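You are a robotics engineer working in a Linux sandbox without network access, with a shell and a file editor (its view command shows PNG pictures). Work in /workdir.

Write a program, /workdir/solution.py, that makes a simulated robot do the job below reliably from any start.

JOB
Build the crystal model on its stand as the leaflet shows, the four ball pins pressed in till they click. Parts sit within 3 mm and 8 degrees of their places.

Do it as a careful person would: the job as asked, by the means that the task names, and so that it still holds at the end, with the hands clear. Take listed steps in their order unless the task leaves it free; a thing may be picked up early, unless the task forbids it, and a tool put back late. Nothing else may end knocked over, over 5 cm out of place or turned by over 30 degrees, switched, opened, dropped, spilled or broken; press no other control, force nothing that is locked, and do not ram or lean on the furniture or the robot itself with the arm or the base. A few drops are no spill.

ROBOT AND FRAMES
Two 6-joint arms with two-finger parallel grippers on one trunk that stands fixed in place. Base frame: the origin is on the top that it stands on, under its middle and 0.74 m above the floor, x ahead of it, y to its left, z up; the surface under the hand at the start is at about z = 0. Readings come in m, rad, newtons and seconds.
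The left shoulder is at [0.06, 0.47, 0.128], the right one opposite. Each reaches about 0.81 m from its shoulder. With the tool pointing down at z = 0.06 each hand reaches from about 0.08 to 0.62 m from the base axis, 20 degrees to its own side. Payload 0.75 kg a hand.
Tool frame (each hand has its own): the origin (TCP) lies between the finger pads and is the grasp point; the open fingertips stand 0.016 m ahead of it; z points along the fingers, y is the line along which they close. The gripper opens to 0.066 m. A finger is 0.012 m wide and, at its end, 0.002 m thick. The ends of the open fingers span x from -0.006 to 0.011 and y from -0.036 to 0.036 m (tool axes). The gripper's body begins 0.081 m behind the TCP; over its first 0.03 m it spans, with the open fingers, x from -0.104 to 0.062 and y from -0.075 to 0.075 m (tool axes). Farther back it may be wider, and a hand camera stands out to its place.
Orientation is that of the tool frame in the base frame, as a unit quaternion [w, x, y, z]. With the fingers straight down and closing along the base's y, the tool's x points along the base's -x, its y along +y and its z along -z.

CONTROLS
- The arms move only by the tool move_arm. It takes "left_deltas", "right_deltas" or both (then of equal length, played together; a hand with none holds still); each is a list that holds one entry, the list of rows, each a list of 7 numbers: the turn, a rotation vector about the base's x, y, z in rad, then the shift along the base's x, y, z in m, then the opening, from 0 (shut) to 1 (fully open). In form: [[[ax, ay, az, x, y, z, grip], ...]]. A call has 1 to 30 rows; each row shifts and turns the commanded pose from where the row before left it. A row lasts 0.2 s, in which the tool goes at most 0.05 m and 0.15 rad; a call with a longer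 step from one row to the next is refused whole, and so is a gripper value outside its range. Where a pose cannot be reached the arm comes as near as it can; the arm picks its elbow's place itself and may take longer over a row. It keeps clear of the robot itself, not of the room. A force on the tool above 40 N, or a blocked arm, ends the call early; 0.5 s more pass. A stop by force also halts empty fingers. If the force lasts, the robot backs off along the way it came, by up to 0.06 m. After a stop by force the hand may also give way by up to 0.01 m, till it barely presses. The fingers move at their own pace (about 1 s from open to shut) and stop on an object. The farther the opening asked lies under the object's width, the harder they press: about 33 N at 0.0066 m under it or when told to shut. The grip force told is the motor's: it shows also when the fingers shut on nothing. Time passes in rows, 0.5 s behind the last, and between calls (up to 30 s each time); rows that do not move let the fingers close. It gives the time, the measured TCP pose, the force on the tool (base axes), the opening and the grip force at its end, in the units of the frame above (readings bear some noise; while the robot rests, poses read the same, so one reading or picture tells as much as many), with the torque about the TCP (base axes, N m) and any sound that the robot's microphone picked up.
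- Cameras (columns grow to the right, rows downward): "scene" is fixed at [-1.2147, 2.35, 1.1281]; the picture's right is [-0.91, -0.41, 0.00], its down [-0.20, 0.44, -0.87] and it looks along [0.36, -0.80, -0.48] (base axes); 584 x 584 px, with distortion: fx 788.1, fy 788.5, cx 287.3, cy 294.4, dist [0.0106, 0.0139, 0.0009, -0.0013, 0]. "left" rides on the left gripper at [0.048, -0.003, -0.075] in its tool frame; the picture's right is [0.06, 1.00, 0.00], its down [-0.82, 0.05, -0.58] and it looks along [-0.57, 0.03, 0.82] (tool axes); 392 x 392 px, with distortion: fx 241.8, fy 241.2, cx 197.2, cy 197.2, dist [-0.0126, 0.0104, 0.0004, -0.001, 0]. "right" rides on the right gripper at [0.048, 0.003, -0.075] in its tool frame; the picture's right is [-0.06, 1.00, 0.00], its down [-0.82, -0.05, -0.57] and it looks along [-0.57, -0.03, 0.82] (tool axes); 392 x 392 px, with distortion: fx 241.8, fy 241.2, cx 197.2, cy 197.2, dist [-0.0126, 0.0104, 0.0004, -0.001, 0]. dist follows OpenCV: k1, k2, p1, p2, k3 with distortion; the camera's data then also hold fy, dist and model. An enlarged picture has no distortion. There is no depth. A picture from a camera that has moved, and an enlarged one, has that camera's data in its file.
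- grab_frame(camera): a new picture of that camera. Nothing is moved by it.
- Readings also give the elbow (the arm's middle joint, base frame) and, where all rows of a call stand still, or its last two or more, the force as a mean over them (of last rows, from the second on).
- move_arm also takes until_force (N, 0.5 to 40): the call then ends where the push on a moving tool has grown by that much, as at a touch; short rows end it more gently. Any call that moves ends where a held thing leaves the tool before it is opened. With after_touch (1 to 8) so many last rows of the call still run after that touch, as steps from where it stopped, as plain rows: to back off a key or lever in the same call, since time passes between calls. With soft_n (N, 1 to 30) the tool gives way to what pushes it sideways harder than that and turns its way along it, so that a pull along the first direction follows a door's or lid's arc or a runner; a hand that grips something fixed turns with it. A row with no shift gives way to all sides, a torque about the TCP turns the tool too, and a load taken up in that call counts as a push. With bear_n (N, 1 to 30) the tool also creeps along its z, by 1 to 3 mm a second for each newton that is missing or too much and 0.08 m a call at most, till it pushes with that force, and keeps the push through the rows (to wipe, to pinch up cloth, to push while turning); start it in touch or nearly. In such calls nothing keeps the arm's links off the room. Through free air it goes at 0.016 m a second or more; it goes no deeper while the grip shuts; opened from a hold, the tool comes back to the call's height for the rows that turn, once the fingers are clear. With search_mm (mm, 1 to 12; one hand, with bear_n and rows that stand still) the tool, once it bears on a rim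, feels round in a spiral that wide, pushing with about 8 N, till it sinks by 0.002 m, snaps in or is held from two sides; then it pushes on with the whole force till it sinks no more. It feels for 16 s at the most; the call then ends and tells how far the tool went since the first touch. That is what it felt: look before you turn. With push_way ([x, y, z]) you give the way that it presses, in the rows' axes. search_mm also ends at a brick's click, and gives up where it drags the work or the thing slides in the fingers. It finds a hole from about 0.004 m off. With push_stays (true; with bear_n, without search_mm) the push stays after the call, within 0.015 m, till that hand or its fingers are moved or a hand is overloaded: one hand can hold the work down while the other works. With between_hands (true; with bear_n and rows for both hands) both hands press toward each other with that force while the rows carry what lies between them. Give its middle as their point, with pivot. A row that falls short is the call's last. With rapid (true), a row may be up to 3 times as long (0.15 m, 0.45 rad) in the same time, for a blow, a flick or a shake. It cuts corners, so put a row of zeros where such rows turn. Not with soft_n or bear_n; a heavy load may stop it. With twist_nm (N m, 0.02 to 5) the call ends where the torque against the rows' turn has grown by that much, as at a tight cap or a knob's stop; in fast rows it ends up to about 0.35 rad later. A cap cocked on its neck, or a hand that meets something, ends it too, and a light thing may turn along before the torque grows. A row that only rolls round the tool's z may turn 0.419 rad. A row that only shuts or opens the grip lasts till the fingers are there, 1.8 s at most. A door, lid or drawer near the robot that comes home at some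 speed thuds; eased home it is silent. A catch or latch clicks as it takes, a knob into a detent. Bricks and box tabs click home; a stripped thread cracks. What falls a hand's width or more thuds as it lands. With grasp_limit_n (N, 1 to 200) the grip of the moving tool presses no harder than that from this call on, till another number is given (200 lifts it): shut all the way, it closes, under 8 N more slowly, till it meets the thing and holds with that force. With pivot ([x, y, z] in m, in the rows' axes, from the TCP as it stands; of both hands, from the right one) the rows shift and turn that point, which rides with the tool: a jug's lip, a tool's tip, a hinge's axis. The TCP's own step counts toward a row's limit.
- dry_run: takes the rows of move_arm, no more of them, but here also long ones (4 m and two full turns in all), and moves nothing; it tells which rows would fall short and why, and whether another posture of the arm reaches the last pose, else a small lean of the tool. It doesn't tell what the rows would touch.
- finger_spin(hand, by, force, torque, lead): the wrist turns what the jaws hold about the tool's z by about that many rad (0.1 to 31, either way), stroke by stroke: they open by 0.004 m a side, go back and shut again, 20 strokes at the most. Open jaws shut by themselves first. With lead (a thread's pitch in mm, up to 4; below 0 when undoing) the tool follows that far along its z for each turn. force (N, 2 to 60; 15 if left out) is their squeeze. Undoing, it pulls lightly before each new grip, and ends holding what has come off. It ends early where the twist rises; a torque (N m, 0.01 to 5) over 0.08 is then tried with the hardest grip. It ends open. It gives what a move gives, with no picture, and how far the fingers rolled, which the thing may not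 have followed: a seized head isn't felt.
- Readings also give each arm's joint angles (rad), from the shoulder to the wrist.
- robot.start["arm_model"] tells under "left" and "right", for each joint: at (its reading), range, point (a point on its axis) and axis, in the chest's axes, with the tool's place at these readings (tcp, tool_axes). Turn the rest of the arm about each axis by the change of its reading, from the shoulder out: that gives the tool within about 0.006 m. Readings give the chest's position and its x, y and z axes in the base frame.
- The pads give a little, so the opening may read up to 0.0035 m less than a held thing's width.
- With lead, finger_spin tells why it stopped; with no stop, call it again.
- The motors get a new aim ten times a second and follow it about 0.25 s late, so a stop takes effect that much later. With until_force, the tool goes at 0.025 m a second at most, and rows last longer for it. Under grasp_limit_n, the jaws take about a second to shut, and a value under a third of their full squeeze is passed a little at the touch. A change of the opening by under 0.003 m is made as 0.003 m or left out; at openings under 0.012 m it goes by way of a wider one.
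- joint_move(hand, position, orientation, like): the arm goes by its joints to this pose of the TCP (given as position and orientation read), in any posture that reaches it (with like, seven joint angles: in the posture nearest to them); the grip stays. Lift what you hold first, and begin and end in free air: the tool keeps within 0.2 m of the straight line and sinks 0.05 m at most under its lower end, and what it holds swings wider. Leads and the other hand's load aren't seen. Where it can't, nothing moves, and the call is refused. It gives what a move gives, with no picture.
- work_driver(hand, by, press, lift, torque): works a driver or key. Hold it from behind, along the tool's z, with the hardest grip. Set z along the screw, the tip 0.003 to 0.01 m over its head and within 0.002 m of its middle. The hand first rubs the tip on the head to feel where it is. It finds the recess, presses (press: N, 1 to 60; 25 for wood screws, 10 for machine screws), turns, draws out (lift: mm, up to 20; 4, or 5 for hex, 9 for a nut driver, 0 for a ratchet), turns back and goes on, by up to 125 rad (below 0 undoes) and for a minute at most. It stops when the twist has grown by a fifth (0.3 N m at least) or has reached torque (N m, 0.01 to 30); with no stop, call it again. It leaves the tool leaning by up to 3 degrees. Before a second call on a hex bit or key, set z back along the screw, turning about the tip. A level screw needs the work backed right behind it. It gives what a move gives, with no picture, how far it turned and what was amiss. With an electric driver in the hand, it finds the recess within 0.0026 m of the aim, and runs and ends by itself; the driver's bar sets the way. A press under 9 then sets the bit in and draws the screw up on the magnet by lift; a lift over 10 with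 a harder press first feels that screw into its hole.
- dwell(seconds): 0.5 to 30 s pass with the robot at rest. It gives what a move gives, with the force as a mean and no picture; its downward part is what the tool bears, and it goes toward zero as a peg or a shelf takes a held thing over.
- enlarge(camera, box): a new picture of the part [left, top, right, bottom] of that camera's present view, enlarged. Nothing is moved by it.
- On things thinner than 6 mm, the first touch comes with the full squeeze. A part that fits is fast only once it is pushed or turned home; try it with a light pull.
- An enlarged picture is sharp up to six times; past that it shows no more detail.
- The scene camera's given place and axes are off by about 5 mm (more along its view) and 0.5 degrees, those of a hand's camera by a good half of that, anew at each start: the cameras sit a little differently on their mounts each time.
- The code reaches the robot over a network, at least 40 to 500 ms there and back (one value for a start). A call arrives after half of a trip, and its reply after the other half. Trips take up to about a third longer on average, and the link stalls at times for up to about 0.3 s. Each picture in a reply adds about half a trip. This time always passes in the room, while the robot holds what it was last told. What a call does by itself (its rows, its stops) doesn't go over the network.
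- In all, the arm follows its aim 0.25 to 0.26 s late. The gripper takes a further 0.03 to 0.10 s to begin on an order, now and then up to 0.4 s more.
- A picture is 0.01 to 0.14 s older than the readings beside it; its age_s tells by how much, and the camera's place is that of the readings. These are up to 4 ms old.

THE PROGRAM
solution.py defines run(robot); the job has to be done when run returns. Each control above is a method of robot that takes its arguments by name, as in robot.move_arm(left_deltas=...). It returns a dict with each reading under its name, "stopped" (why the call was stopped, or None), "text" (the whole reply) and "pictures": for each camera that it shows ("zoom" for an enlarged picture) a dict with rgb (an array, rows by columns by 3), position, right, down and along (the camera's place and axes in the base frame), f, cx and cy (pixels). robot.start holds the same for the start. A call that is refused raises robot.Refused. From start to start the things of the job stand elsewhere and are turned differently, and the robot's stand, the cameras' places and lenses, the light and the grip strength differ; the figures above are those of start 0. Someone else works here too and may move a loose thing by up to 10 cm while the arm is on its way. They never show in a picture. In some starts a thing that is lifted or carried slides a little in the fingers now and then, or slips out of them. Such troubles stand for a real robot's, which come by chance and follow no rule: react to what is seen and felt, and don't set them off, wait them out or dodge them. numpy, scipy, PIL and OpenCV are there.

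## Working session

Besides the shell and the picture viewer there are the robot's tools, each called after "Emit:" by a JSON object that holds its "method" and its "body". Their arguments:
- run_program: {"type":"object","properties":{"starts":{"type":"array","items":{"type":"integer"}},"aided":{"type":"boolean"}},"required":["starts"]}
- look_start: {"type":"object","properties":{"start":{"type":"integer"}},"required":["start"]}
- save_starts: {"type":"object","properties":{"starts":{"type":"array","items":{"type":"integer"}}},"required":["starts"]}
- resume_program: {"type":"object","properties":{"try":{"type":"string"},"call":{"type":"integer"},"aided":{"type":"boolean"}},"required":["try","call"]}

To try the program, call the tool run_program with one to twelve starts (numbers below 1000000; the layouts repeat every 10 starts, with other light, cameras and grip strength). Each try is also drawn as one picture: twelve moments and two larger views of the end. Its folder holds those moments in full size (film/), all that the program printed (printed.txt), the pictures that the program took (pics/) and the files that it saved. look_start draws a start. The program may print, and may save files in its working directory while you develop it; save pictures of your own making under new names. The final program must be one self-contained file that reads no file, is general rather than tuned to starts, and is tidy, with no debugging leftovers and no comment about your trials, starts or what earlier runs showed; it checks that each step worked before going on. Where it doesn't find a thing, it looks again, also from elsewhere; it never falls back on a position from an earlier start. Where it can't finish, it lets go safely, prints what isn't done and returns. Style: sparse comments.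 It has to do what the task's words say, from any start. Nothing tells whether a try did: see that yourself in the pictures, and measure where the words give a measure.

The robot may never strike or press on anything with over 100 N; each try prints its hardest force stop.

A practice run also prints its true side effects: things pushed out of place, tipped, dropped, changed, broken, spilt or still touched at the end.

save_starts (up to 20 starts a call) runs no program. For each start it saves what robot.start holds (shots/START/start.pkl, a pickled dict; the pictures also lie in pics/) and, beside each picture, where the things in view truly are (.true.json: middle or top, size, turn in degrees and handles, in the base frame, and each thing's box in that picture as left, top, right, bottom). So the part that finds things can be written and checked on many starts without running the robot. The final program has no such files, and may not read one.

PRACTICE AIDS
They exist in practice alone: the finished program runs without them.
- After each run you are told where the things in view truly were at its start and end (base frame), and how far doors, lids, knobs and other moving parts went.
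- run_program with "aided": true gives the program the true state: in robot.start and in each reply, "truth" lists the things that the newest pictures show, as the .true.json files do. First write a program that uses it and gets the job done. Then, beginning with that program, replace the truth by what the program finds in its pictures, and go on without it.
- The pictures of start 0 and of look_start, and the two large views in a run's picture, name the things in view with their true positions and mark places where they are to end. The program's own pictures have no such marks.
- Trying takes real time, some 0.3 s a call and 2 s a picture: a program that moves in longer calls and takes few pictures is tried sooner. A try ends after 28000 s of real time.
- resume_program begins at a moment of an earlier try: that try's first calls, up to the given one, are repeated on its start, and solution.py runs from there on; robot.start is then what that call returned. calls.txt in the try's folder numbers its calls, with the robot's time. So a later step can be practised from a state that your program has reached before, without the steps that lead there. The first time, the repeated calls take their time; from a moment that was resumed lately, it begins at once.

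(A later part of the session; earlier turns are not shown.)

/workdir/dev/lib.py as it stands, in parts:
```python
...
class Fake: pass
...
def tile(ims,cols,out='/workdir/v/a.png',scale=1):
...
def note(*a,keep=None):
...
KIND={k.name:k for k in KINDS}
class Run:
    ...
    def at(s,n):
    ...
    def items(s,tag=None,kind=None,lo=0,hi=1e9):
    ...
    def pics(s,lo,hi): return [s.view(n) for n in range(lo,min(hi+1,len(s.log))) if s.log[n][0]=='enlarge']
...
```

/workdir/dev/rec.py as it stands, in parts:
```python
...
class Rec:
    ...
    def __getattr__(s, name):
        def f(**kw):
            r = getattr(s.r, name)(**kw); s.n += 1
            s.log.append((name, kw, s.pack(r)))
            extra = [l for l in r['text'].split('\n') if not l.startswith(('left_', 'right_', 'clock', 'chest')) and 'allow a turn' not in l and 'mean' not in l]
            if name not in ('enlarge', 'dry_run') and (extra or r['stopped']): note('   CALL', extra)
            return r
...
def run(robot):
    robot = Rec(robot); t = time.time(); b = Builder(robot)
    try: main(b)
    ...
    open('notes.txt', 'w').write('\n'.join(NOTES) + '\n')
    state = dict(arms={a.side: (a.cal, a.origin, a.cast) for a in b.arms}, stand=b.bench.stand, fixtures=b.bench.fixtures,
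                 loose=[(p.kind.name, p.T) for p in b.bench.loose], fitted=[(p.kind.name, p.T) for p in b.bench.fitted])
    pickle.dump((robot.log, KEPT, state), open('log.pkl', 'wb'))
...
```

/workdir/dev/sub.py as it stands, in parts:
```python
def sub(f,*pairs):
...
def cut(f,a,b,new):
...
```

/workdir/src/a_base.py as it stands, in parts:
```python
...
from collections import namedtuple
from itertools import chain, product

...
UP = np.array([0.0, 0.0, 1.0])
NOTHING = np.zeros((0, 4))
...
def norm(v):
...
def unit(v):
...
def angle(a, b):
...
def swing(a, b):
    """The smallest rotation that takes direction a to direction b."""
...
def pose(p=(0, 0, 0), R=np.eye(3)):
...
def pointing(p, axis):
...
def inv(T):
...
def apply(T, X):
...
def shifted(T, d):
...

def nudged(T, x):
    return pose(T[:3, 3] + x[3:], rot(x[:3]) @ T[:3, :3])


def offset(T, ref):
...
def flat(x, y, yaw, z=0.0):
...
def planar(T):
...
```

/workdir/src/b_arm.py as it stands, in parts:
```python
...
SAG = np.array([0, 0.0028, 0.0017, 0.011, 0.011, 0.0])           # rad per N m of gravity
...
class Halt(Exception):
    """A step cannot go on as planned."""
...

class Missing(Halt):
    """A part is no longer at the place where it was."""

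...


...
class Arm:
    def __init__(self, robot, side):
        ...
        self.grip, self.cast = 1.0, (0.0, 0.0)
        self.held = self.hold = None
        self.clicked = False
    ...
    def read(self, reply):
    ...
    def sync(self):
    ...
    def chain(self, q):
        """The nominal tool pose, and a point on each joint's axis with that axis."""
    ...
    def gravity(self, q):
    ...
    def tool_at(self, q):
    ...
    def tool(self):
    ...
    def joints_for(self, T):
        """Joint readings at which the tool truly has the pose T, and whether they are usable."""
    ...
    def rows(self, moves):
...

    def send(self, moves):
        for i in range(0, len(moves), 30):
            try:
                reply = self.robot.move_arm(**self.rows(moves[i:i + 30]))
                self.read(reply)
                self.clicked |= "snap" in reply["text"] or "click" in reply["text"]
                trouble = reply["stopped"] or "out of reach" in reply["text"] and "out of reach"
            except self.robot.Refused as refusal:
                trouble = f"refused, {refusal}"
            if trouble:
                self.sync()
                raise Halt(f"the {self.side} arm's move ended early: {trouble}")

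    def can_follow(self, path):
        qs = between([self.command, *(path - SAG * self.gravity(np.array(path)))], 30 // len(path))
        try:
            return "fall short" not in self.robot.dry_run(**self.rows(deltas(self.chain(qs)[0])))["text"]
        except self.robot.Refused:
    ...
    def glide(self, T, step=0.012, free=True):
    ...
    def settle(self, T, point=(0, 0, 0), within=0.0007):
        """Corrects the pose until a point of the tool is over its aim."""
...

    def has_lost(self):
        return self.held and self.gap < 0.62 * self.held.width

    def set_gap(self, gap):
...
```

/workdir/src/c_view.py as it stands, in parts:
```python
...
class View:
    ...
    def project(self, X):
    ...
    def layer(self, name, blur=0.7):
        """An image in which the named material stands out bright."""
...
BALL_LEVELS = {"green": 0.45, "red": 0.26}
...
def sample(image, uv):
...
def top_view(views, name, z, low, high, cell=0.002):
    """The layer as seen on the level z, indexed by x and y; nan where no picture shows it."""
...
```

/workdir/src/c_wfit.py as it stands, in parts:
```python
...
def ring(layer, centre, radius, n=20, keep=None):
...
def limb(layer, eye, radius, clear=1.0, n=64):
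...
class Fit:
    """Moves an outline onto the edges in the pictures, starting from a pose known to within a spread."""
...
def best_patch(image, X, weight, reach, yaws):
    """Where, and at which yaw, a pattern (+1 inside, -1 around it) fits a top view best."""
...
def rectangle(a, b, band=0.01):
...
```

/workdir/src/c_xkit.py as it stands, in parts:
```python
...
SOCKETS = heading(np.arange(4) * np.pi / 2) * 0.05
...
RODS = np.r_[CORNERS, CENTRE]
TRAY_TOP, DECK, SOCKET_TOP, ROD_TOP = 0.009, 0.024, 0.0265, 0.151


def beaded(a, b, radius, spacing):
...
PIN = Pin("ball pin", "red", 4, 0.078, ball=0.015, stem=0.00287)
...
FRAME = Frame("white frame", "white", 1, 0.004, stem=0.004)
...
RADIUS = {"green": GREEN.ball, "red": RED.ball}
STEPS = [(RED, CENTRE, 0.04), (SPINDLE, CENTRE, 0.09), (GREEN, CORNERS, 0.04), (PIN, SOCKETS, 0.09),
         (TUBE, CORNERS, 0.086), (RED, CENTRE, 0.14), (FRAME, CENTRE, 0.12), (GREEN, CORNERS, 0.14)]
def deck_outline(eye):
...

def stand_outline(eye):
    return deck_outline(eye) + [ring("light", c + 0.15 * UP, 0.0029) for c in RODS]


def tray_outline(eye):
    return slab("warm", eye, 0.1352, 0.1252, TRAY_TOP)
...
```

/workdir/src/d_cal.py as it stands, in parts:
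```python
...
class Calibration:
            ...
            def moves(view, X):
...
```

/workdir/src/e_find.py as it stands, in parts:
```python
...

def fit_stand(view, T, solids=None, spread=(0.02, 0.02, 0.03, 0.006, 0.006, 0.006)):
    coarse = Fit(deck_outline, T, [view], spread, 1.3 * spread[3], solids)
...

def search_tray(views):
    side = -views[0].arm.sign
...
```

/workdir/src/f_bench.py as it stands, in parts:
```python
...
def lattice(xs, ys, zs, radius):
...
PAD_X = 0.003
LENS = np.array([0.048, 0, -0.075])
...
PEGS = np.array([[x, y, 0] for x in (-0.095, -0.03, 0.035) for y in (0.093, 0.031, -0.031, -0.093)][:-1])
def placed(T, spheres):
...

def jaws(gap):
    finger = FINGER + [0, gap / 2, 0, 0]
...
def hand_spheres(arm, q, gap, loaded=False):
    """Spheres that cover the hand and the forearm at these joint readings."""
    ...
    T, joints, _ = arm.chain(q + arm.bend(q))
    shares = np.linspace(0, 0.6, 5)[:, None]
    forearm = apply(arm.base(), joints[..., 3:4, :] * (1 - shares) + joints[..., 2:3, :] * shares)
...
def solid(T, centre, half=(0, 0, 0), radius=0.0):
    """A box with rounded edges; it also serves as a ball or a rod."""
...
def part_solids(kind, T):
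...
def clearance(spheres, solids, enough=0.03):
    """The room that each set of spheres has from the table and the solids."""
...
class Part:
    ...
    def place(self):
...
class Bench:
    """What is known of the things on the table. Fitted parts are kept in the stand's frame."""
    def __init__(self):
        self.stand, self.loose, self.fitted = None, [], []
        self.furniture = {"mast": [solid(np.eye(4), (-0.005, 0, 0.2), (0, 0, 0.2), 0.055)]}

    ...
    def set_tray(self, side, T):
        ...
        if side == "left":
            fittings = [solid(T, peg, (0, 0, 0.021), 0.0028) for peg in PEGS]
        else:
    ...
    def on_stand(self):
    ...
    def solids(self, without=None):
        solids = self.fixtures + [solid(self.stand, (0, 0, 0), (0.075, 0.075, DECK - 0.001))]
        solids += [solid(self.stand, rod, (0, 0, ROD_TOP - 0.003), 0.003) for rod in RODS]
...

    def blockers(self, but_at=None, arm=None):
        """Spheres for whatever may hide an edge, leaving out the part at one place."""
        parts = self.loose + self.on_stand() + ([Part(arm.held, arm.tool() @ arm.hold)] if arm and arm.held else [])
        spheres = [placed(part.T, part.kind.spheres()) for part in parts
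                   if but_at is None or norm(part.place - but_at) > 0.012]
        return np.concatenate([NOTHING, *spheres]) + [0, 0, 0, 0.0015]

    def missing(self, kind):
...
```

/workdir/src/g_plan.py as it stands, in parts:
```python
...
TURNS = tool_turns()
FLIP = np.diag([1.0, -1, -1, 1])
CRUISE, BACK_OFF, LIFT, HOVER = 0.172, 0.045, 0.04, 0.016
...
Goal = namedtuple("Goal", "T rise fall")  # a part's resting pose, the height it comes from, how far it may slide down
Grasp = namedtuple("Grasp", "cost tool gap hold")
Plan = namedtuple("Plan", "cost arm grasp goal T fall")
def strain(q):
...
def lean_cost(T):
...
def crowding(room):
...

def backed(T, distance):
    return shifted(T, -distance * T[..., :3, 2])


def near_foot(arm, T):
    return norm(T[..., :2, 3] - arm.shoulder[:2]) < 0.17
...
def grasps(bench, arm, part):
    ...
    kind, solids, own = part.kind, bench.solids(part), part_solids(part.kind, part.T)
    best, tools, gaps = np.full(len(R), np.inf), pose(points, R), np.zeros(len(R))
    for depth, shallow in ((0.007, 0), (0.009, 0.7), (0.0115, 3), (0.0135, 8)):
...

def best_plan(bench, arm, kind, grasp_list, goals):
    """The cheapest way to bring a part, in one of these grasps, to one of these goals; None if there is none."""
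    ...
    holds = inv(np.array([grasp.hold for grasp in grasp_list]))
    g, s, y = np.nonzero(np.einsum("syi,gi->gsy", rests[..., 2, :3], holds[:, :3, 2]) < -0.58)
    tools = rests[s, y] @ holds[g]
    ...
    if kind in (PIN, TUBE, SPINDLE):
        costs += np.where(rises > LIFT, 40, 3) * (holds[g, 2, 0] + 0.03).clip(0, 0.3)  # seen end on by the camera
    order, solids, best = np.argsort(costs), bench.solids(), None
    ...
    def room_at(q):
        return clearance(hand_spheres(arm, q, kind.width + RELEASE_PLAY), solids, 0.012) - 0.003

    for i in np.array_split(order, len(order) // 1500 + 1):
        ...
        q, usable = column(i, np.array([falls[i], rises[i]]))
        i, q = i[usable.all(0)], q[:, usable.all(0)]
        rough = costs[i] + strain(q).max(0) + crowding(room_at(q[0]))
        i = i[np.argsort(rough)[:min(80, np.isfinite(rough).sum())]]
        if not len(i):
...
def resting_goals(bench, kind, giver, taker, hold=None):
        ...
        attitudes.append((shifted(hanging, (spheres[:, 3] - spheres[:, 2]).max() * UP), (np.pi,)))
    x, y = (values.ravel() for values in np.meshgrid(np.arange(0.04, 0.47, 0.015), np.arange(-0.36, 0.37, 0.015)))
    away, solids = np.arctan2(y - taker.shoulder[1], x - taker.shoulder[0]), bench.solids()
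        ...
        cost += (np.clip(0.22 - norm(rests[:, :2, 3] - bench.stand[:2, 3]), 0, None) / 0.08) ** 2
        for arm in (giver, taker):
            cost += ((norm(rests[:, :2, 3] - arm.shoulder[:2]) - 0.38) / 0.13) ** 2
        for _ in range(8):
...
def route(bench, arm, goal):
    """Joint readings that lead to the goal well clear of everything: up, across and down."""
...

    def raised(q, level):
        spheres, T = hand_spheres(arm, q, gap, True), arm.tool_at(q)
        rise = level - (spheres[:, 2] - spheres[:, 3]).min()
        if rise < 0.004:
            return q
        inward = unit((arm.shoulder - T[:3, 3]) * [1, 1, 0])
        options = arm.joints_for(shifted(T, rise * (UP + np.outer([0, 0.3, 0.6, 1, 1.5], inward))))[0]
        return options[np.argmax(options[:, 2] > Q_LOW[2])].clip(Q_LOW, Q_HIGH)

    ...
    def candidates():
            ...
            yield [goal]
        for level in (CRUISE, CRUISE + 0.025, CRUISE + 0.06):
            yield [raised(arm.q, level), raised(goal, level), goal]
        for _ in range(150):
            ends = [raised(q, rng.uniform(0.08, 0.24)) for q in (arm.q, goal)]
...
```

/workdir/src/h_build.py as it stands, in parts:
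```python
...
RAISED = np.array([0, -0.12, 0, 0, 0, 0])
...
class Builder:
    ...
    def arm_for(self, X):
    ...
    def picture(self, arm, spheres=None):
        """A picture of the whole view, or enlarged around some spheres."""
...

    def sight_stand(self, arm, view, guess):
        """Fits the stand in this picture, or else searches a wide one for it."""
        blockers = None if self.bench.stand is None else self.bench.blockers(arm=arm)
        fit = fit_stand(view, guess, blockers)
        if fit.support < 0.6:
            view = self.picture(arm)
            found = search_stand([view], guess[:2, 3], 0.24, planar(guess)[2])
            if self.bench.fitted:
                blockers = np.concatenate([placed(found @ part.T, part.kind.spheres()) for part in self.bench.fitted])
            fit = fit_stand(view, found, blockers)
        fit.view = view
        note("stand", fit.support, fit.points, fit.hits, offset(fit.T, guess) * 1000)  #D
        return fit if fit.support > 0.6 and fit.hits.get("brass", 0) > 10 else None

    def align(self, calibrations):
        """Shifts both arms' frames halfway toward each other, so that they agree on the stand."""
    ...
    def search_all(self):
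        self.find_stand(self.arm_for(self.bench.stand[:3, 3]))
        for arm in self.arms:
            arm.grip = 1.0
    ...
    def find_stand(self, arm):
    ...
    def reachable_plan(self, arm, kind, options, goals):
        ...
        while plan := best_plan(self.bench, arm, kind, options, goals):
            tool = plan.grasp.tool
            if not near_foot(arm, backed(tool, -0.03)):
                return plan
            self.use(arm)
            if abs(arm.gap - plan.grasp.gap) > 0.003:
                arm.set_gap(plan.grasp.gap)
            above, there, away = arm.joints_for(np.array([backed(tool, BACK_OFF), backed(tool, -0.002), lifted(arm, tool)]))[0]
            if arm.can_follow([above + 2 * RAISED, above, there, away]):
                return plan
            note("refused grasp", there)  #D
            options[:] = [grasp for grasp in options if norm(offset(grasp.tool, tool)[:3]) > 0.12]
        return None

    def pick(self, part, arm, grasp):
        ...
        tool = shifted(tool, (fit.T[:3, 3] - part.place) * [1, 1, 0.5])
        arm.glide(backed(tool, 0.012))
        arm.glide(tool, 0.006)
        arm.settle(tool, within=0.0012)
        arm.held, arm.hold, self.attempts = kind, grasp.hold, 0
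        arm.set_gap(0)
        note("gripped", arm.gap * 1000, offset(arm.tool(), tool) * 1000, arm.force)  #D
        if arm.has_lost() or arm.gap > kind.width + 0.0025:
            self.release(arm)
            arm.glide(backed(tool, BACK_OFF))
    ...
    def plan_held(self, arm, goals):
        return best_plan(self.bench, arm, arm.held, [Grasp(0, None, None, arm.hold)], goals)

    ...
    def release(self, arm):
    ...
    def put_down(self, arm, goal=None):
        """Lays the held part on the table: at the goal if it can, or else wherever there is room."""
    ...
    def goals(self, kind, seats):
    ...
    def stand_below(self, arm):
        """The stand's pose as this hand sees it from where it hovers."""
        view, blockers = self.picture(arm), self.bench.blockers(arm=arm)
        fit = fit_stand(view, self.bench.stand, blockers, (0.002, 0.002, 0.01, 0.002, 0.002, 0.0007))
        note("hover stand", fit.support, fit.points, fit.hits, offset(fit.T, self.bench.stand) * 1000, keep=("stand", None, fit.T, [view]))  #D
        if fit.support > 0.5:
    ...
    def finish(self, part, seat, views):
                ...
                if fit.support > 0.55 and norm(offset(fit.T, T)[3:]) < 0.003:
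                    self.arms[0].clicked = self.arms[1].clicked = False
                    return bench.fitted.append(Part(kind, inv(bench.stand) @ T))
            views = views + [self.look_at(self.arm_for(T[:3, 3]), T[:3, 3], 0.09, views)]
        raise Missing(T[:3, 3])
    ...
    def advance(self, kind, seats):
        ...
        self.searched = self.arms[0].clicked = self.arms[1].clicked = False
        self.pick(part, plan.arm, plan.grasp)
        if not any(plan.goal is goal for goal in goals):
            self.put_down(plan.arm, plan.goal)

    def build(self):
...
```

```bash
cd /workdir/dev && cat > t_route.py <<'E'
from lib import *
r=Run('015_start65'); r.at(240); a=r.arms['right']
b=Bench(); b.furniture={'all':r.state['fixtures']}; b.stand=r.state['stand']; b.fitted=[Part(KIND[k],T) for k,T in r.state['fitted'][:6]]
p=Part(PIN,pointing([0.10872,-0.15642,0.0151],unit([-0.81,0.58,0.03]))); 
G=grasps(b,a,p); B=Fake(); B.bench=b
plan=best_plan(b,a,PIN,G,Builder.goals(B,PIN,list(SOCKETS+0.09*UP))); print(plan.cost,plan.grasp.cost,plan.grasp.tool)
b.loose=[p]; a.grip=0.048/0.066
q=a.joints_for(backed(plan.grasp.tool,BACK_OFF))[0]; print(a.q,q)
T=a.tool_at(q)
for rise in (0,0.02,0.05,0.08,0.12):
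    qq,ok=a.joints_for(shifted(T,rise*UP)); S=hand_spheres(a,qq,0.048)
    print(rise,qq,ok,[(i,round(float(clearance(S,[s])),4)) for i,s in enumerate(b.solids()) if clearance(S,[s])<0.029][:5])
S=hand_spheres(a,a.q,0.048); print([(i,round(float(clearance(S,[s])),4)) for i,s in enumerate(b.solids()) if clearance(S,[s])<0.029][:5])
try: print(np.array(route(b,a,q)))
except Halt as h: print(h)
E
python3 t_route.py
```

```text
5.261442162467338 4.065755190436451 [[ 0.67 -0.22  0.7   0.1 ]
 [-0.22 -0.97 -0.09 -0.15]
 [ 0.7  -0.09 -0.7   0.02]
 [ 0.    0.    0.    1.  ]]
[1.38 0.03 1.56 0.15 1.61 1.85] [ 1.94  0.3   2.03 -0.68  1.29 -0.63]
0 [ 1.94  0.3   2.03 -0.68  1.29 -0.63] True [(0, 0.008)]
0.02 [ 1.94  0.25  2.02 -0.68  1.34 -0.67] True [(0, 0.008)]
0.05 [ 1.94  0.19  1.98 -0.67  1.41 -0.73] True [(0, 0.008)]
0.08 [ 1.94  0.14  1.94 -0.66  1.48 -0.79] True [(0, 0.008)]
0.12 [ 1.94  0.08  1.87 -0.66  1.58 -0.87] True [(0, 0.008)]
[]
there is no clear way
```

View /workdir/start0/pics/000_scene.png

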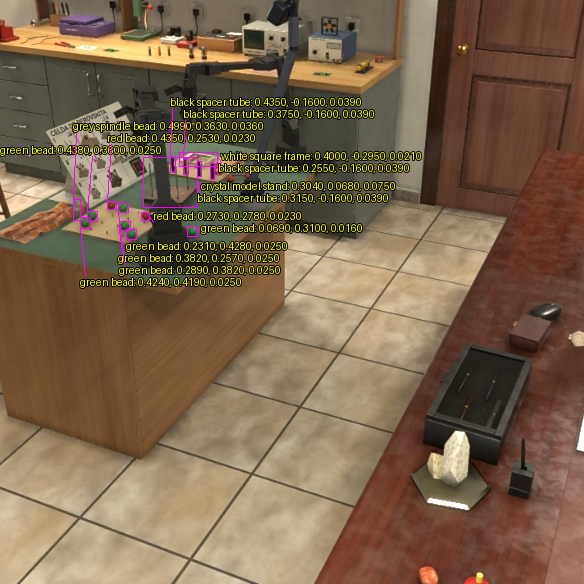

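```bash
cd /workdir/dev && cat > e.py <<'E'
from sub import *
sub('a_base.py',("from itertools import","from contextlib import suppress\nfrom itertools import"))
sub('b_arm.py',
('class Missing(Halt):','''class OutOfReach(Halt):
    """The robot has held an arm back from its own body."""


class Missing(Halt):'''),
('self.held = self.hold = None','self.held = self.hold = self.width = None'),
('''        return self.held and self.gap < 0.62 * self.held.width''','''        return self.held and self.gap < 0.78 * self.width - 0.003'''))
cut('b_arm.py','    def send(self','    def can_follow','''    def send(self, moves):
        for i in range(0, len(moves), 30):
            try:
                reply = self.robot.move_arm(**self.rows(moves[i:i + 30]))
            except self.robot.Refused as refusal:
                self.sync()
                raise Halt(f"a move of the {self.side} arm was refused: {refusal}") from refusal
            self.read(reply)
            self.clicked |= "snap" in reply["text"] or "click" in reply["text"]
            if reply["stopped"]:
                self.sync()
                raise Halt(f"the {self.side} arm's move ended early: {reply['stopped']}")
            if "out of reach" in reply["text"]:
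                self.sync()
                raise OutOfReach(f"a place is out of the {self.side} arm's reach")

''')
cut('e_find.py','def fit_stand','def search_tray','''def fit_stand(view, T, fitted, solids, spread=(0.02, 0.02, 0.03, 0.006, 0.006, 0.006)):
    """Fits the stand, with the balls that are already on it."""
    def loaded(eye):
        limbs = [(part.place, limb(part.kind.layer, eye - part.place, part.kind.ball, 0.88, 16))
                 for part in fitted if part.kind.layer in RADIUS]
        return deck_outline(eye) + [(layer, X + place, *ways) for place, (layer, X, *ways) in limbs]

    solids = np.concatenate([solids, *(placed(T @ part.T, part.kind.spheres() + [0, 0, 0, 0.0015]) for part in fitted)])
    coarse = Fit(loaded, T, [view], spread, 1.3 * spread[3], solids)
    return Fit(lambda eye: loaded(eye) + ROD_ENDS, T, [view], spread, 0.0007, solids, start=coarse.T)


def search_stand(views, near, reach, yaw=0.0, fitted=()):
    """Finds the stand by its wood, or by its balls once they cover it."""
    yaws, balls = yaw + np.radians(np.arange(-45, 45, 3)), [part for part in fitted if part.kind.layer in RADIUS]
    if len(balls) < 5:
        image, X = top_view(views, "wood", DECK, near - reach, near + reach, 0.003)
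        return best_patch(image.clip(-0.1, 0.4), X, *rectangle(0.075, 0.075), yaws)
    shifts, score = np.arange(-0.13, 0.131, 0.005), 0
    poses = flat(*(values.ravel() for values in np.meshgrid(near[0] + shifts, near[1] + shifts, yaws)))
    for view, part in product(views, balls):
        colour = part.kind.layer
        cover = cv2.GaussianBlur((view.layer(colour) > BALL_LEVELS[colour]).astype(np.float32), (0, 0), 0.03 * view.f)
        score = score + sample(cover, view.project(apply(poses, part.place)))
    return poses[score.argmax()]


''')
sub('c_xkit.py',('''def stand_outline(eye):
    return deck_outline(eye) + [ring("light", c + 0.15 * UP, 0.0029) for c in RODS]


''',''),
('''0.0265, 0.151
''','''0.0265, 0.151
ROD_ENDS = [ring("light", rod + 0.15 * UP, 0.0029) for rod in RODS]
'''))
sub('f_bench.py',
('shares = np.linspace(0, 0.6, 5)[:, None]','shares = np.linspace(0, 1, 8)[:, None]'),
('self.stand, self.loose, self.fitted = None, [], []','self.stand, self.loose, self.fitted = None, [], []\n        self.pegs, self.failed_grasps = [], []'),
('''            fittings = [solid(T, peg, (0, 0, 0.021), 0.0028) for peg in PEGS]''','''            fittings, self.pegs = [], [solid(T, peg, (0, 0, 0.021), 0.0028) for peg in PEGS]'''),
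('solids = self.fixtures + [solid(self.stand','solids = self.fixtures + self.pegs + [solid(self.stand'),
('''    def blockers(self, but_at=None, arm=None):
        """Spheres for whatever may hide an edge, leaving out the part at one place."""
        parts = self.loose + self.on_stand() + ([Part(arm.held, arm.tool() @ arm.hold)] if arm and arm.held else [])
        spheres = [placed(part.T, part.kind.spheres()) for part in parts
                   if but_at is None or norm(part.place - but_at) > 0.012]
        return np.concatenate([NOTHING, *spheres]) + [0, 0, 0, 0.0015]
''','''    def blockers(self, but_at=None):
        """Whatever may hide an edge, leaving out the part at one place."""
        return covering(part for part in self.loose + self.on_stand()
                        if but_at is None or norm(part.place - but_at) > 0.012)

    def before_stand(self, arm):
        return covering(self.loose + ([Part(arm.held, arm.tool() @ arm.hold)] if arm.held else []))
'''),
('''def jaws(gap):''','''def covering(parts):
    return np.concatenate([NOTHING, *(placed(part.T, part.kind.spheres()) for part in parts)]) + [0, 0, 0, 0.0015]


def jaws(gap):'''))
sub('e_find.py',("np.concatenate([solids, *(placed(T @ part.T, part.kind.spheres() + [0, 0, 0, 0.0015]) for part in fitted)])","np.r_[solids, placed(T, covering(fitted))]"))

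sub('g_plan.py',('"cost tool gap hold"','"cost tool gap width hold"'))
cut('g_plan.py','def near_foot','def best_plan','''def outward(arm, T):
    return unit((T[..., :3, 3] - arm.shoulder) * [1, 1, 0])


def slant(arm, T):
    """How much a way up has to lean away from the arm's own foot."""
    return 0.45 * np.clip((0.175 - norm(T[..., :2, 3] - arm.shoulder[:2])) / 0.04, 0, 1)


def lifted(arm, T):
    return shifted(T, LIFT * (UP + slant(arm, T)[..., None] * outward(arm, T)))


def foot_room(arm, q, gap):
    """Roughly how far the hand, where the robot believes it to be, is from the zone kept free around its foot."""
    hand = (lattice([0], (-gap / 2, gap / 2), [-0.018], 0.052) + lattice([0], (-0.023, 0.023), [-0.091], 0.084)
            + [[-0.088, 0, -0.107, 0.06]])
    X = placed(arm.chain(q - SAG * arm.gravity(q))[0], np.array(hand))
    return (np.hypot((norm(X[..., :2] - arm.shoulder[:2]) - 0.085).clip(0), X[..., 2] - 0.063) - X[..., 3]).min(-1)


def grip_choices(part, down_shaft):
    """Tool orientations with their gripped points, and what speaks against each."""
    kind, axis, R = part.kind, part.T[:3, 2], TURNS
    if kind is FRAME:
        points, R = np.repeat(apply(part.T, SOCKETS), len(R), 0), np.tile(R, (4, 1, 1))
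        square = unit(points - part.place) * np.sign(np.sum((points - part.place) * R[:, :, 1], 1) + 1e-9)[:, None]
    else:
        along = np.sign(R[:, :, 2] @ axis) * (kind.foot - 0.015) * isinstance(kind, Sleeve) + down_shaft
        points, square = part.place - np.outer(along, axis), unit(R[:, :, 1] - np.outer(R[:, :, 1] @ axis, axis))
    near = angle(R[:, :, 1], square) < 0.15
    R = np.where(near[:, None, None], swing(R[:, :, 1], square) @ R, R)
    cost = 10 * (R[:, :, 1] @ axis) ** 2 + 2.5 * (down_shaft > 0)
    if isinstance(kind, Bead):
        cost += 2 * (np.arccos(np.abs(R @ unit(LENS) @ axis)) - 0.7).clip(0, 0.6)
    keep = near | (kind.layer in RADIUS and not down_shaft)
    return R[keep], points[keep], cost[keep]


def grasps(bench, arm, part):
    """The ways to grip a part. A pin may be taken by its ball or farther down, by its shaft."""
    return [grasp for down_shaft in ((0, 0.03, 0.046) if part.kind is PIN else (0,))
            for grasp in grasps_at(bench, arm, part, down_shaft)]


def grasps_at(bench, arm, part, down_shaft):
    R, points, base_cost = grip_choices(part, down_shaft)
    for T in bench.failed_grasps:
        base_cost += 3 * (np.sum(R * T[:3, :3], (1, 2)) > 2.9) * (norm(points - T[:3, 3]) < 0.025)
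    kind, solids, own = part.kind, bench.solids(part), part_solids(part.kind, part.T)
    width = 2 * kind.stem if down_shaft else kind.width
    best, tools, gaps = np.full(len(R), np.inf), pose(points, R), np.zeros(len(R))
    for depth, shallow in ((0.007, 0), (0.009, 0.7), (0.0115, 3), (0.0135, 8)):
        T = pose(points - R @ [PAD_X, 0, depth], R)
        q, usable = arm.joints_for(np.array([T, backed(T, 0.02), backed(T, BACK_OFF), lifted(arm, T)]))
        for play, narrow in ((0.018, 0), (0.009, 1)):
            cost = base_cost + shallow + narrow + lean_cost(T) + strain(q).max(0)
            cost += ((0.012 - foot_room(arm, q, width + play).min(0)).clip(0) / 0.007) ** 2
            i = np.flatnonzero(usable.all(0) & (cost < np.minimum(best, 40)))
            shut = placed(T[i], jaws(width))
            room = np.minimum(clearance(hand_spheres(arm, q[:, i], width + play), solids, 0.008).min(0),
                              clearance(shut, solids, 0.008))
            cost = cost[i] + crowding(room - (clearance(shut, own, 0.002) < -0.0015))
            i, cost = i[cost < best[i]], cost[cost < best[i]]
            best[i], tools[i], gaps[i] = cost, T[i], width + play
    holds = inv(tools) @ part.T
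    if kind.flips:
        holds[holds[:, 2, 2] > 0] @= FLIP
    return [Grasp(cost, tool, gap, width, hold) for cost, tool, gap, hold in zip(best, tools, gaps, holds) if cost < np.inf]


''')
sub('g_plan.py',
('''    g, s, y = np.nonzero(np.einsum("syi,gi->gsy", rests[..., 2, :3], holds[:, :3, 2]) < -0.58)''',
'''    reserve = grasp_list[0].tool is not None  # a part that is yet to be gripped will not sit quite as planned
    g, s, y = np.nonzero(np.einsum("syi,gi->gsy", rests[..., 2, :3], holds[:, :3, 2]) < -0.48 - 0.1 * reserve)'''),
('np.where(rises > LIFT, 40, 3)','np.where(rises == LIFT, 3, 40)'),
('solids, 0.012) - 0.003\n','''solids, 0.012) - 0.0015 * (1 + reserve)

    def unseen(i):
        sight = np.linspace(apply(tools[i], LENS), apply(rests[s[i], y[i]], -0.4 * kind.foot * UP), 16, axis=1)
        return clearance(np.insert(sight + rises[i, None, None] * UP, 3, 0.006, -1), solids, 0.001) < 0
'''),
('''        i, q = i[usable.all(0)], q[:, usable.all(0)]
''','''        i, q = i[usable.all(0)], q[:, usable.all(0)]
        costs[i] += 2.5 * unseen(i) * (rises[i] != LIFT)
'''),
('np.arange(0.04, 0.47, 0.015)','np.arange(0.055, 0.47, 0.015)'),
('''        for arm in (giver, taker):
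''','''        cost += (np.clip(0.2 - norm(rests[:, :2, 3]), 0, None) / 0.07) ** 2
        for arm in (giver, taker):
'''),
('''    def raised(q, level):''','''    def raised(q, level, drawn_in=0.0):'''),
('''        if rise < 0.004:
            return q
        inward = unit((arm.shoulder - T[:3, 3]) * [1, 1, 0])
        options = arm.joints_for(shifted(T, rise * (UP + np.outer([0, 0.3, 0.6, 1, 1.5], inward))))[0]
''','''        if rise < 0.004 and not drawn_in:
            return q
        ways = UP + np.outer(slant(arm, T) - np.array([0, 0.3, 0.6, 1, 1.5]), outward(arm, T))
        options = arm.joints_for(shifted(T, max(rise, 0) * ways - drawn_in * outward(arm, T)))[0]
'''),
('''        for level in (CRUISE, CRUISE + 0.025, CRUISE + 0.06):
            yield [raised(arm.q, level), raised(goal, level), goal]
''','''        for drawn_in, level in product((0, 0.06, 0.12), (CRUISE, CRUISE + 0.025, CRUISE + 0.06)):
            detour = [raised(q, level, drawn_in) for q in (arm.q, goal) if drawn_in and q[1] > -0.3]
            yield [raised(arm.q, level), *detour, raised(goal, level), goal]
'''))

cut('h_build.py','    def sight_stand','    def align','''    def sight_stand(self, arm, view, guess):
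        """Fits the stand in this picture, or else searches a wide one for it."""
        fitted, blockers = self.bench.fitted, self.bench.before_stand(arm)
        fit = fit_stand(view, guess, fitted, blockers)
        if fit.support < 0.6:
            view = self.picture(arm)
            fit = fit_stand(view, search_stand([view], guess[:2, 3], 0.24, planar(guess)[2], fitted), fitted, blockers)
        fit.view = view
        note("stand", fit.support, fit.points, fit.hits, offset(fit.T, guess) * 1000)  #D
        return fit if fit.support > 0.6 and sum(fit.hits.get(layer, 0) for layer in ("brass", *RADIUS)) > 10 else None

''')
sub('h_build.py',
('''        self.find_stand(self.arm_for(self.bench.stand[:3, 3]))
        for arm''','''        with suppress(Halt):
            self.find_stand(self.arm_for(self.bench.stand[:3, 3]))
        for arm'''),
('''            tool = plan.grasp.tool
            if not near_foot(arm, backed(tool, -0.03)):
                return plan
''','''            tool = plan.grasp.tool
            path = arm.joints_for(np.array([backed(tool, BACK_OFF), backed(tool, -0.002), lifted(arm, tool)]))[0]
            if foot_room(arm, path, plan.grasp.gap).min() > 0.025:
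                return plan
'''),
('''            above, there, away = arm.joints_for(np.array([backed(tool, BACK_OFF), backed(tool, -0.002), lifted(arm, tool)]))[0]
            if arm.can_follow([above + 2 * RAISED, above, there, away]):
                return plan
            note("refused grasp", there)  #D
            options[:] = [grasp for grasp in options if norm(offset(grasp.tool, tool)[:3]) > 0.12]
''','''            if arm.can_follow([path[0] + 2 * RAISED, *path]):
                return plan
            note("refused grasp", path[1], foot_room(arm, path, plan.grasp.gap) * 1000)  #D
            options[:] = [grasp for grasp in options if norm(offset(grasp.tool, tool) * [1, 1, 1, 8, 8, 8]) > 0.12]
'''),
('''        arm.glide(backed(tool, 0.012))
        arm.glide(tool, 0.006)
        arm.settle(tool, within=0.0012)
        arm.held, arm.hold, self.attempts = kind, grasp.hold, 0
''','''        if not arm.approach(tool, min(0.004, 0.0155 - grasp.depth)):
            arm.glide(backed(tool, BACK_OFF))
            raise Halt(f"the fingers did not get around the {kind.name}")
        arm.held, arm.hold, arm.width, self.attempts = kind, grasp.hold, grasp.width, 0
'''),
('arm.gap > kind.width + 0.0025:\n            self.release(arm)','arm.gap > grasp.width + 0.0025:\n            arm.held = None\n            arm.set_gap(grasp.gap)'),
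('[Grasp(0, None, None, arm.hold)]','[Grasp(0, arm.hold)]'),
('''        view, blockers = self.picture(arm), self.bench.blockers(arm=arm)
        fit = fit_stand(view, self.bench.stand, blockers, (0.002, 0.002, 0.01, 0.002, 0.002, 0.0007))
''','''        view, spread = self.picture(arm), (0.002, 0.002, 0.01, 0.002, 0.002, 0.0007)
        fit = fit_stand(view, self.bench.stand, self.bench.fitted, self.bench.before_stand(arm), spread)
'''),
('''                    self.arms[0].clicked = self.arms[1].clicked = False
''','''                    self.arms[0].clicked = self.arms[1].clicked = False
                    del bench.failed_grasps[-1:]
'''),
('''        self.pick(part, plan.arm, plan.grasp)
        if not any(plan.goal is goal for goal in goals):
            self.put_down(plan.arm, plan.goal)
''','''        bench.failed_grasps.append(plan.grasp.tool)  # until the part has arrived
        self.pick(part, plan.arm, plan.grasp)
        if not any(plan.goal is goal for goal in goals):
            self.put_down(plan.arm, plan.goal)
            bench.failed_grasps.pop()
'''))
sub('g_plan.py',('Grasp = namedtuple("Grasp", "cost tool gap width hold")','Grasp = namedtuple("Grasp", "cost hold tool gap depth width", defaults=[None] * 4)'),
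('best, tools, gaps = np.full(len(R), np.inf), pose(points, R), np.zeros(len(R))','best, tools, sizes = np.full(len(R), np.inf), pose(points, R), np.zeros((len(R), 3))'),
('best[i], tools[i], gaps[i] = cost, T[i], width + play','best[i], tools[i], sizes[i] = cost, T[i], (width + play, depth, width)'),
('[Grasp(cost, tool, gap, width, hold) for cost, tool, gap, hold in zip(best, tools, gaps, holds) if cost < np.inf]','[Grasp(cost, hold, tool, *size) for cost, hold, tool, size in zip(best, holds, tools, sizes) if cost < np.inf]'))
sub('b_arm.py',('''    def has_lost(self):''','''    def approach(self, T, slack):
        """Moves along the fingers to the pose, easing off at a touch, and tells whether it got within the slack."""
        with suppress(OutOfReach):
            self.glide(backed(T, 0.012))
            calm = self.force
            self.glide(T, 0.006)
            if (calm - self.force) @ T[:3, 2] > 6:
                note("touched", calm, self.force)  #D
                self.glide(backed(self.tool(), 0.001))
            else:
                self.settle(T, within=0.0012)
        return norm(offset(self.tool(), T)[3:]) < slack

    def has_lost(self):'''))
sub('g_plan.py',('''def backed(T, distance):
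    return shifted(T, -distance * T[..., :3, 2])


''',''))
sub('a_base.py',('def nudged','''def backed(T, distance):
    return shifted(T, -distance * T[..., :3, 2])


def nudged'''))
E
python3 e.py && cat >> lib.py <<'E'
def stand_outline(eye): return deck_outline(eye)+ROD_ENDS
def bench_of(r,k=99):
    b=Bench(); b.furniture={'all':r.state['fixtures']}; b.pegs=r.state.get('pegs',[]); b.stand=r.state['stand']
    b.fitted=[Part(KIND[n],T) for n,T in r.state['fitted'][:k]]; b.loose=[Part(KIND[n],T) for n,T in r.state['loose']]
    return b
def notes(r,pat): return [l.rstrip() for l in open(r.dir+'/notes.txt') if pat in l]
def fitted_at(r,n):
    k=0
    for l in notes(r,'===='):
        if int(l.split()[0])<n: last=l
    seq=[];prev=None;step=-1
    for l in notes(r,'===='):
        m=int(l.split()[0]); name=' '.join(l.split()[2:-1]); left=int(l.split()[-1])
        if name!=prev: step+=1; prev=name
        if m<n: k=sum(len(s[1]) for s in STEPS[:step+1])-left
    return k
E
sed -i 's/fixtures=b.bench.fixtures,/fixtures=b.bench.fixtures, pegs=b.bench.pegs,/; s/and .allow a turn. not in l/and "allow a turn" not in l and "stops so far" not in l/' rec.py
sed -i 's/            r = getattr(s.r, name)(\*\*kw); s.n += 1/            if s.n > 1500: raise RuntimeError("too many calls")\n            r = getattr(s.r, name)(**kw); s.n += 1/' rec.py
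cd .. && dev/build.sh x_none.py && cd dev && cat > t_stand.py <<'E'
from lib import *
for s in (62,65,67):
    r=Run(f'015_start{s}'); out=[]
    holds={n:(k,T) for n,t,k,T,vs in r.kept if t=='hold'}
    old={int(l.split()[0]):l.split()[3:5] for l in notes(r,'hover stand')}
    for n,t,k,T,vs in r.items('stand'):
        b=bench_of(r,fitted_at(r,n)); m=max(x for x in holds if x<n); held=Part(KIND[holds[m][0]],holds[m][1])
        g=flat(*planar(T)+[0.0007,-0.0007,0])
        f=fit_stand(vs[0],g,b.fitted,covering([held]),(0.002,0.002,0.01,0.002,0.002,0.0007))
        x=apply(inv(T),held.place); x[2]=0.15 if held.kind is not PIN else 0.0265
        print(s,n,held.kind.name,len(b.fitted),old[n],'%.2f'%f.support,f.points,(apply(f.T,x)-apply(T,x))*1000)
r=Run('015_start65'); b=bench_of(r)
for v in r.pics(781,830):
    t=time.time(); f=fit_stand(v,b.stand,b.fitted,NOTHING); G=search_stand([v],b.stand[:2,3]+[0.06,-0.05],0.24,planar(b.stand)[2]+0.3,b.fitted); g=fit_stand(v,G,b.fitted,NOTHING)
    print(v.n,round(v.f),'%.2f'%f.support,f.points,offset(f.T,b.stand)[2:]*1000,offset(G,b.stand)[2:5]*1000,'%.2f'%g.support,'%.1f'%(time.time()-t))
E
python3 t_stand.py
```

```text
2112 solution.py
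unused: ['run']
attrs? ['sum']
62 98 red bead 0 ['0.824', '187'] 0.82 187 [-0.01  0.    0.01]
62 122 grey spindle 1 ['0.832', '95'] 0.86 111 [-0.04  0.07  0.02]
62 146 green bead 2 ['0.869', '84'] 0.90 96 [0.02 0.07 0.05]
62 175 green bead 3 ['0.92', '75'] 0.94 100 [-0.04  0.06 -0.03]
62 199 green bead 4 ['0.943', '106'] 0.95 131 [-0.02  0.04 -0.01]
62 224 green bead 5 ['0.66', '103'] 0.68 116 [-0.03 -0.03 -0.02]
62 253 ball pin 6 ['0.7', '60'] 0.73 100 [-0.17  0.53 -0.12]
62 299 ball pin 7 ['0.862', '87'] 0.85 113 [0.02 0.02 0.04]
62 361 ball pin 8 ['0.672', '58'] 0.67 76 [0.06 0.03 0.01]
62 482 ball pin 9 ['0.691', '68'] 0.68 129 [0.08 0.01 0.16]
62 528 black tube 10 ['0.893', '112'] 0.93 194 [ 0.12  0.16 -0.11]
62 574 black tube 11 ['0.878', '82'] 0.87 189 [ 0.01  0.17 -0.06]
62 599 black tube 12 ['0.97', '99'] 0.90 163 [ 0.06  0.01 -0.06]
62 716 black tube 13 ['0.48', '14'] 0.48 14 [ 0.   -0.04  0.04]
62 722 black tube 13 ['0.8', '20'] 0.80 20 [-0.01 -0.03  0.04]
62 749 red bead 14 ['0.798', '89'] 0.81 150 [-0.04  0.02  0.08]
62 777 white frame 15 ['0.727', '55'] 0.81 109 [-0.01  0.32  0.04]
62 789 white frame 15 ['0.691', '55'] 0.82 112 [-0.07  0.23  0.07]
62 861 green bead 16 ['0.902', '51'] 0.89 79 [ 0.22  0.07 -0.01]
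62 888 green bead 17 ['0', '0'] 0.82 55 [0.02 0.19 0.09]
62 897 green bead 17 ['0.28', '7'] 0.66 68 [ 1.35  0.47 -0.12]
62 925 green bead 18 ['0.679', '56'] 0.79 117 [0.26 0.21 0.28]
62 952 green bead 19 ['0.559', '34'] 0.64 89 [-0.41  0.7   0.37]
65 97 red bead 0 ['0.809', '141'] 0.81 141 [ 0.    0.   -0.01]
65 121 grey spindle 1 ['0.742', '151'] 0.75 166 [-0.06 -0.01  0.02]
65 151 green bead 2 ['0.858', '127'] 0.86 139 [-0.05  0.01  0.02]
65 176 green bead 3 ['0.792', '101'] 0.80 106 [-0.01 -0.02 -0.01]
65 201 green bead 4 ['0.687', '83'] 0.72 86 [ 0.03 -0.    0.03]
65 225 green bead 5 ['0.8', '95'] 0.77 111 [ 0.01 -0.01  0.01]
65 260 ball pin 6 ['0.456', '68'] 0.50 92 [ 0.44 -0.14 -0.29]
65 270 ball pin 6 ['0.412', '68'] 0.47 91 [ 0.32 -0.13 -0.22]
65 384 ball pin 7 ['0.636', '77'] 0.69 123 [-0.28 -0.3  -0.09]
65 448 ball pin 8 ['0.438', '73'] 0.48 135 [ 0.6  -0.64 -0.15]
65 457 ball pin 8 ['0.521', '71'] 0.57 135 [ 0.82 -0.5  -0.13]
65 504 ball pin 9 ['0.576', '66'] 0.74 125 [ 0.36 -0.03  0.03]
65 539 black tube 10 ['0.769', '121'] 0.86 211 [ 0.11  0.22 -0.05]
65 564 black tube 11 ['0.852', '115'] 0.88 197 [ 0.06  0.05 -0.03]
65 591 black tube 12 ['0.6', '23'] 0.70 33 [-0.04 -0.03  0.06]
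65 622 black tube 13 ['0.684', '76'] 0.79 117 [ 0.24 -0.06 -0.26]
65 659 red bead 14 ['0.712', '59'] 0.78 97 [0.01 0.02 0.02]
65 688 white frame 15 ['0.574', '47'] 0.78 111 [-0.81  0.76  0.12]
65 718 green bead 16 ['0.754', '61'] 0.82 129 [-0.21 -0.26  0.1 ]
65 741 green bead 17 ['0.745', '106'] 0.82 152 [ 0.22 -0.04 -0.02]
65 769 green bead 18 ['0.568', '74'] 0.72 126 [-0.18  0.   -0.06]
67 100 red bead 0 ['0.933', '120'] 0.93 120 [-0.01 -0.    0.  ]
67 124 grey spindle 1 ['0.869', '99'] 0.89 115 [-0.01 -0.11  0.03]
67 149 green bead 2 ['0.941', '85'] 0.94 85 [ 0.    0.   -0.01]
67 176 green bead 3 ['0.947', '76'] 0.93 86 [ 0.06 -0.08 -0.08]
67 204 green bead 4 ['0.879', '99'] 0.89 126 [-0.1  -0.02 -0.08]
67 233 green bead 5 ['0.98', '50'] 0.93 60 [ 0.02 -0.07 -0.1 ]
67 345 ball pin 6 ['0.77', '74'] 0.79 122 [-0.12 -0.39 -0.02]
67 387 ball pin 7 ['0.701', '97'] 0.72 149 [-0.2  -0.03 -0.02]
67 434 ball pin 8 ['0.652', '69'] 0.66 95 [-0.04 -0.03 -0.05]
67 480 ball pin 9 ['0.538', '65'] 0.59 98 [-0.14 -0.13  0.11]
67 518 black tube 10 ['0.961', '77'] 0.94 141 [-0.06  0.01  0.04]
67 542 black tube 11 ['0.878', '74'] 0.88 136 [-0.04 -0.07  0.19]
67 566 black tube 12 ['0.867', '83'] 0.85 143 [ 0.11  0.13 -0.14]
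67 591 black tube 13 ['0.56', '20'] 0.56 20 [-0.   -0.03  0.03]
67 622 red bead 14 ['0.731', '78'] 0.84 146 [-0.12 -0.28  0.17]
67 648 white frame 15 ['0.636', '44'] 0.77 105 [0.2  0.27 0.24]
67 685 green bead 16 ['0.802', '91'] 0.85 134 [ 0.19 -0.38  0.08]
67 712 green bead 17 ['0.56', '14'] 0.93 54 [ 0.   -0.21  0.24]
67 736 green bead 18 ['0.86', '57'] 0.86 87 [ 0.01 -0.06  0.02]
67 770 green bead 19 ['0.769', '52'] 0.84 115 [ 0.   -0.14  0.01]
782 368 0.68 210 [ 0.97 -0.13  0.03  0.49] [-14.16   5.     5.  ] 0.52 0.5
783 240 0.70 241 [ 2.85 -0.09  0.26  0.22] [-14.16   5.     5.  ] 0.58 0.5
785 405 0.82 129 [ 3.38 -0.01 -0.09  0.03] [-14.16  -5.     5.  ] 0.67 0.4
787 409 0.58 186 [ 0.48 -0.08  0.44  0.39] [-14.16   0.    -5.  ] 0.57 0.4
788 240 0.65 189 [1.99 0.01 0.34 0.71] [-14.16   0.    -5.  ] 0.63 0.4
790 452 0.74 172 [ 0.93  0.04 -0.3   0.  ] [-14.16   0.     5.  ] 0.71 0.4
791 240 0.79 174 [ 1.47 -0.19 -0.27 -0.12] [-14.16   0.     5.  ] 0.77 0.4
793 405 0.68 192 [ 0.65 -0.28  0.21  0.53] [-14.16  -5.     5.  ] 0.62 0.5
794 240 0.68 217 [-1.28 -0.44  0.05  0.49] [-14.16  -5.     5.  ] 0.60 0.5
796 404 0.75 159 [ 5.59 -0.13  0.46  0.22] [-66.52   0.    -5.  ] 0.66 0.5
797 240 0.70 187 [ 4.05 -0.22  0.3   0.15] [38.2 -5.  -5. ] 0.60 0.4
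799 405 0.65 171 [ 5.27 -0.39  0.27  0.2 ] [38.2  5.  -5. ] 0.54 0.4
800 240 0.70 172 [ 2.86 -0.49  0.17 -0.19] [38.2  5.  -5. ] 0.58 0.4
802 463 0.73 201 [ 2.24  0.04 -0.31 -0.06] [38.2  0.   0. ] 0.70 0.5
805 240 0.00 0 [0. 0. 0. 0.] [-485.4  -70.  -180. ] 0.00 0.2
807 240 0.00 0 [0. 0. 0. 0.] [-485.4  -70.  -180. ] 0.00 0.2
809 240 0.00 0 [0. 0. 0. 0.] [-485.4  -70.  -180. ] 0.00 0.2
811 240 0.00 0 [0. 0. 0. 0.] [-14.16 165.    55.  ] 0.10 0.3
813 240 0.94 33 [ 3.97 -0.09  0.92  1.36] [509.44  35.    25.  ] 0.10 0.3
815 240 0.95 55 [ 1.62 -0.14 -0.07  0.42] [-66.52  -5.     5.  ] 0.80 0.3
817 240 0.73 214 [ 0.45 -1.57  0.7   0.89] [-14.16  -5.     5.  ] 0.75 0.5
819 240 0.78 153 [-0.87 -0.98 -0.4  -0.59] [38.2  0.   0. ] 0.79 0.4
821 240 0.86 64 [ 5.09 -0.21  0.05 -0.59] [38.2 -5.   0. ] 0.69 0.4
823 240 0.72 255 [ 1.07 -0.73 -0.11 -0.3 ] [-66.52   0.     0.  ] 0.68 0.5
825 240 0.73 200 [ 1.69 -0.45  0.12  0.2 ] [-14.16   0.     0.  ] 0.74 0.5
827 240 0.62 291 [ 2.75 -0.45  1.43  1.08] [38.2  0.   0. ] 0.63 0.5
829 240 0.55 58 [-3.05 -0.95 -0.85  0.11] [142.92   5.   -10.  ] 0.42 0.3
```

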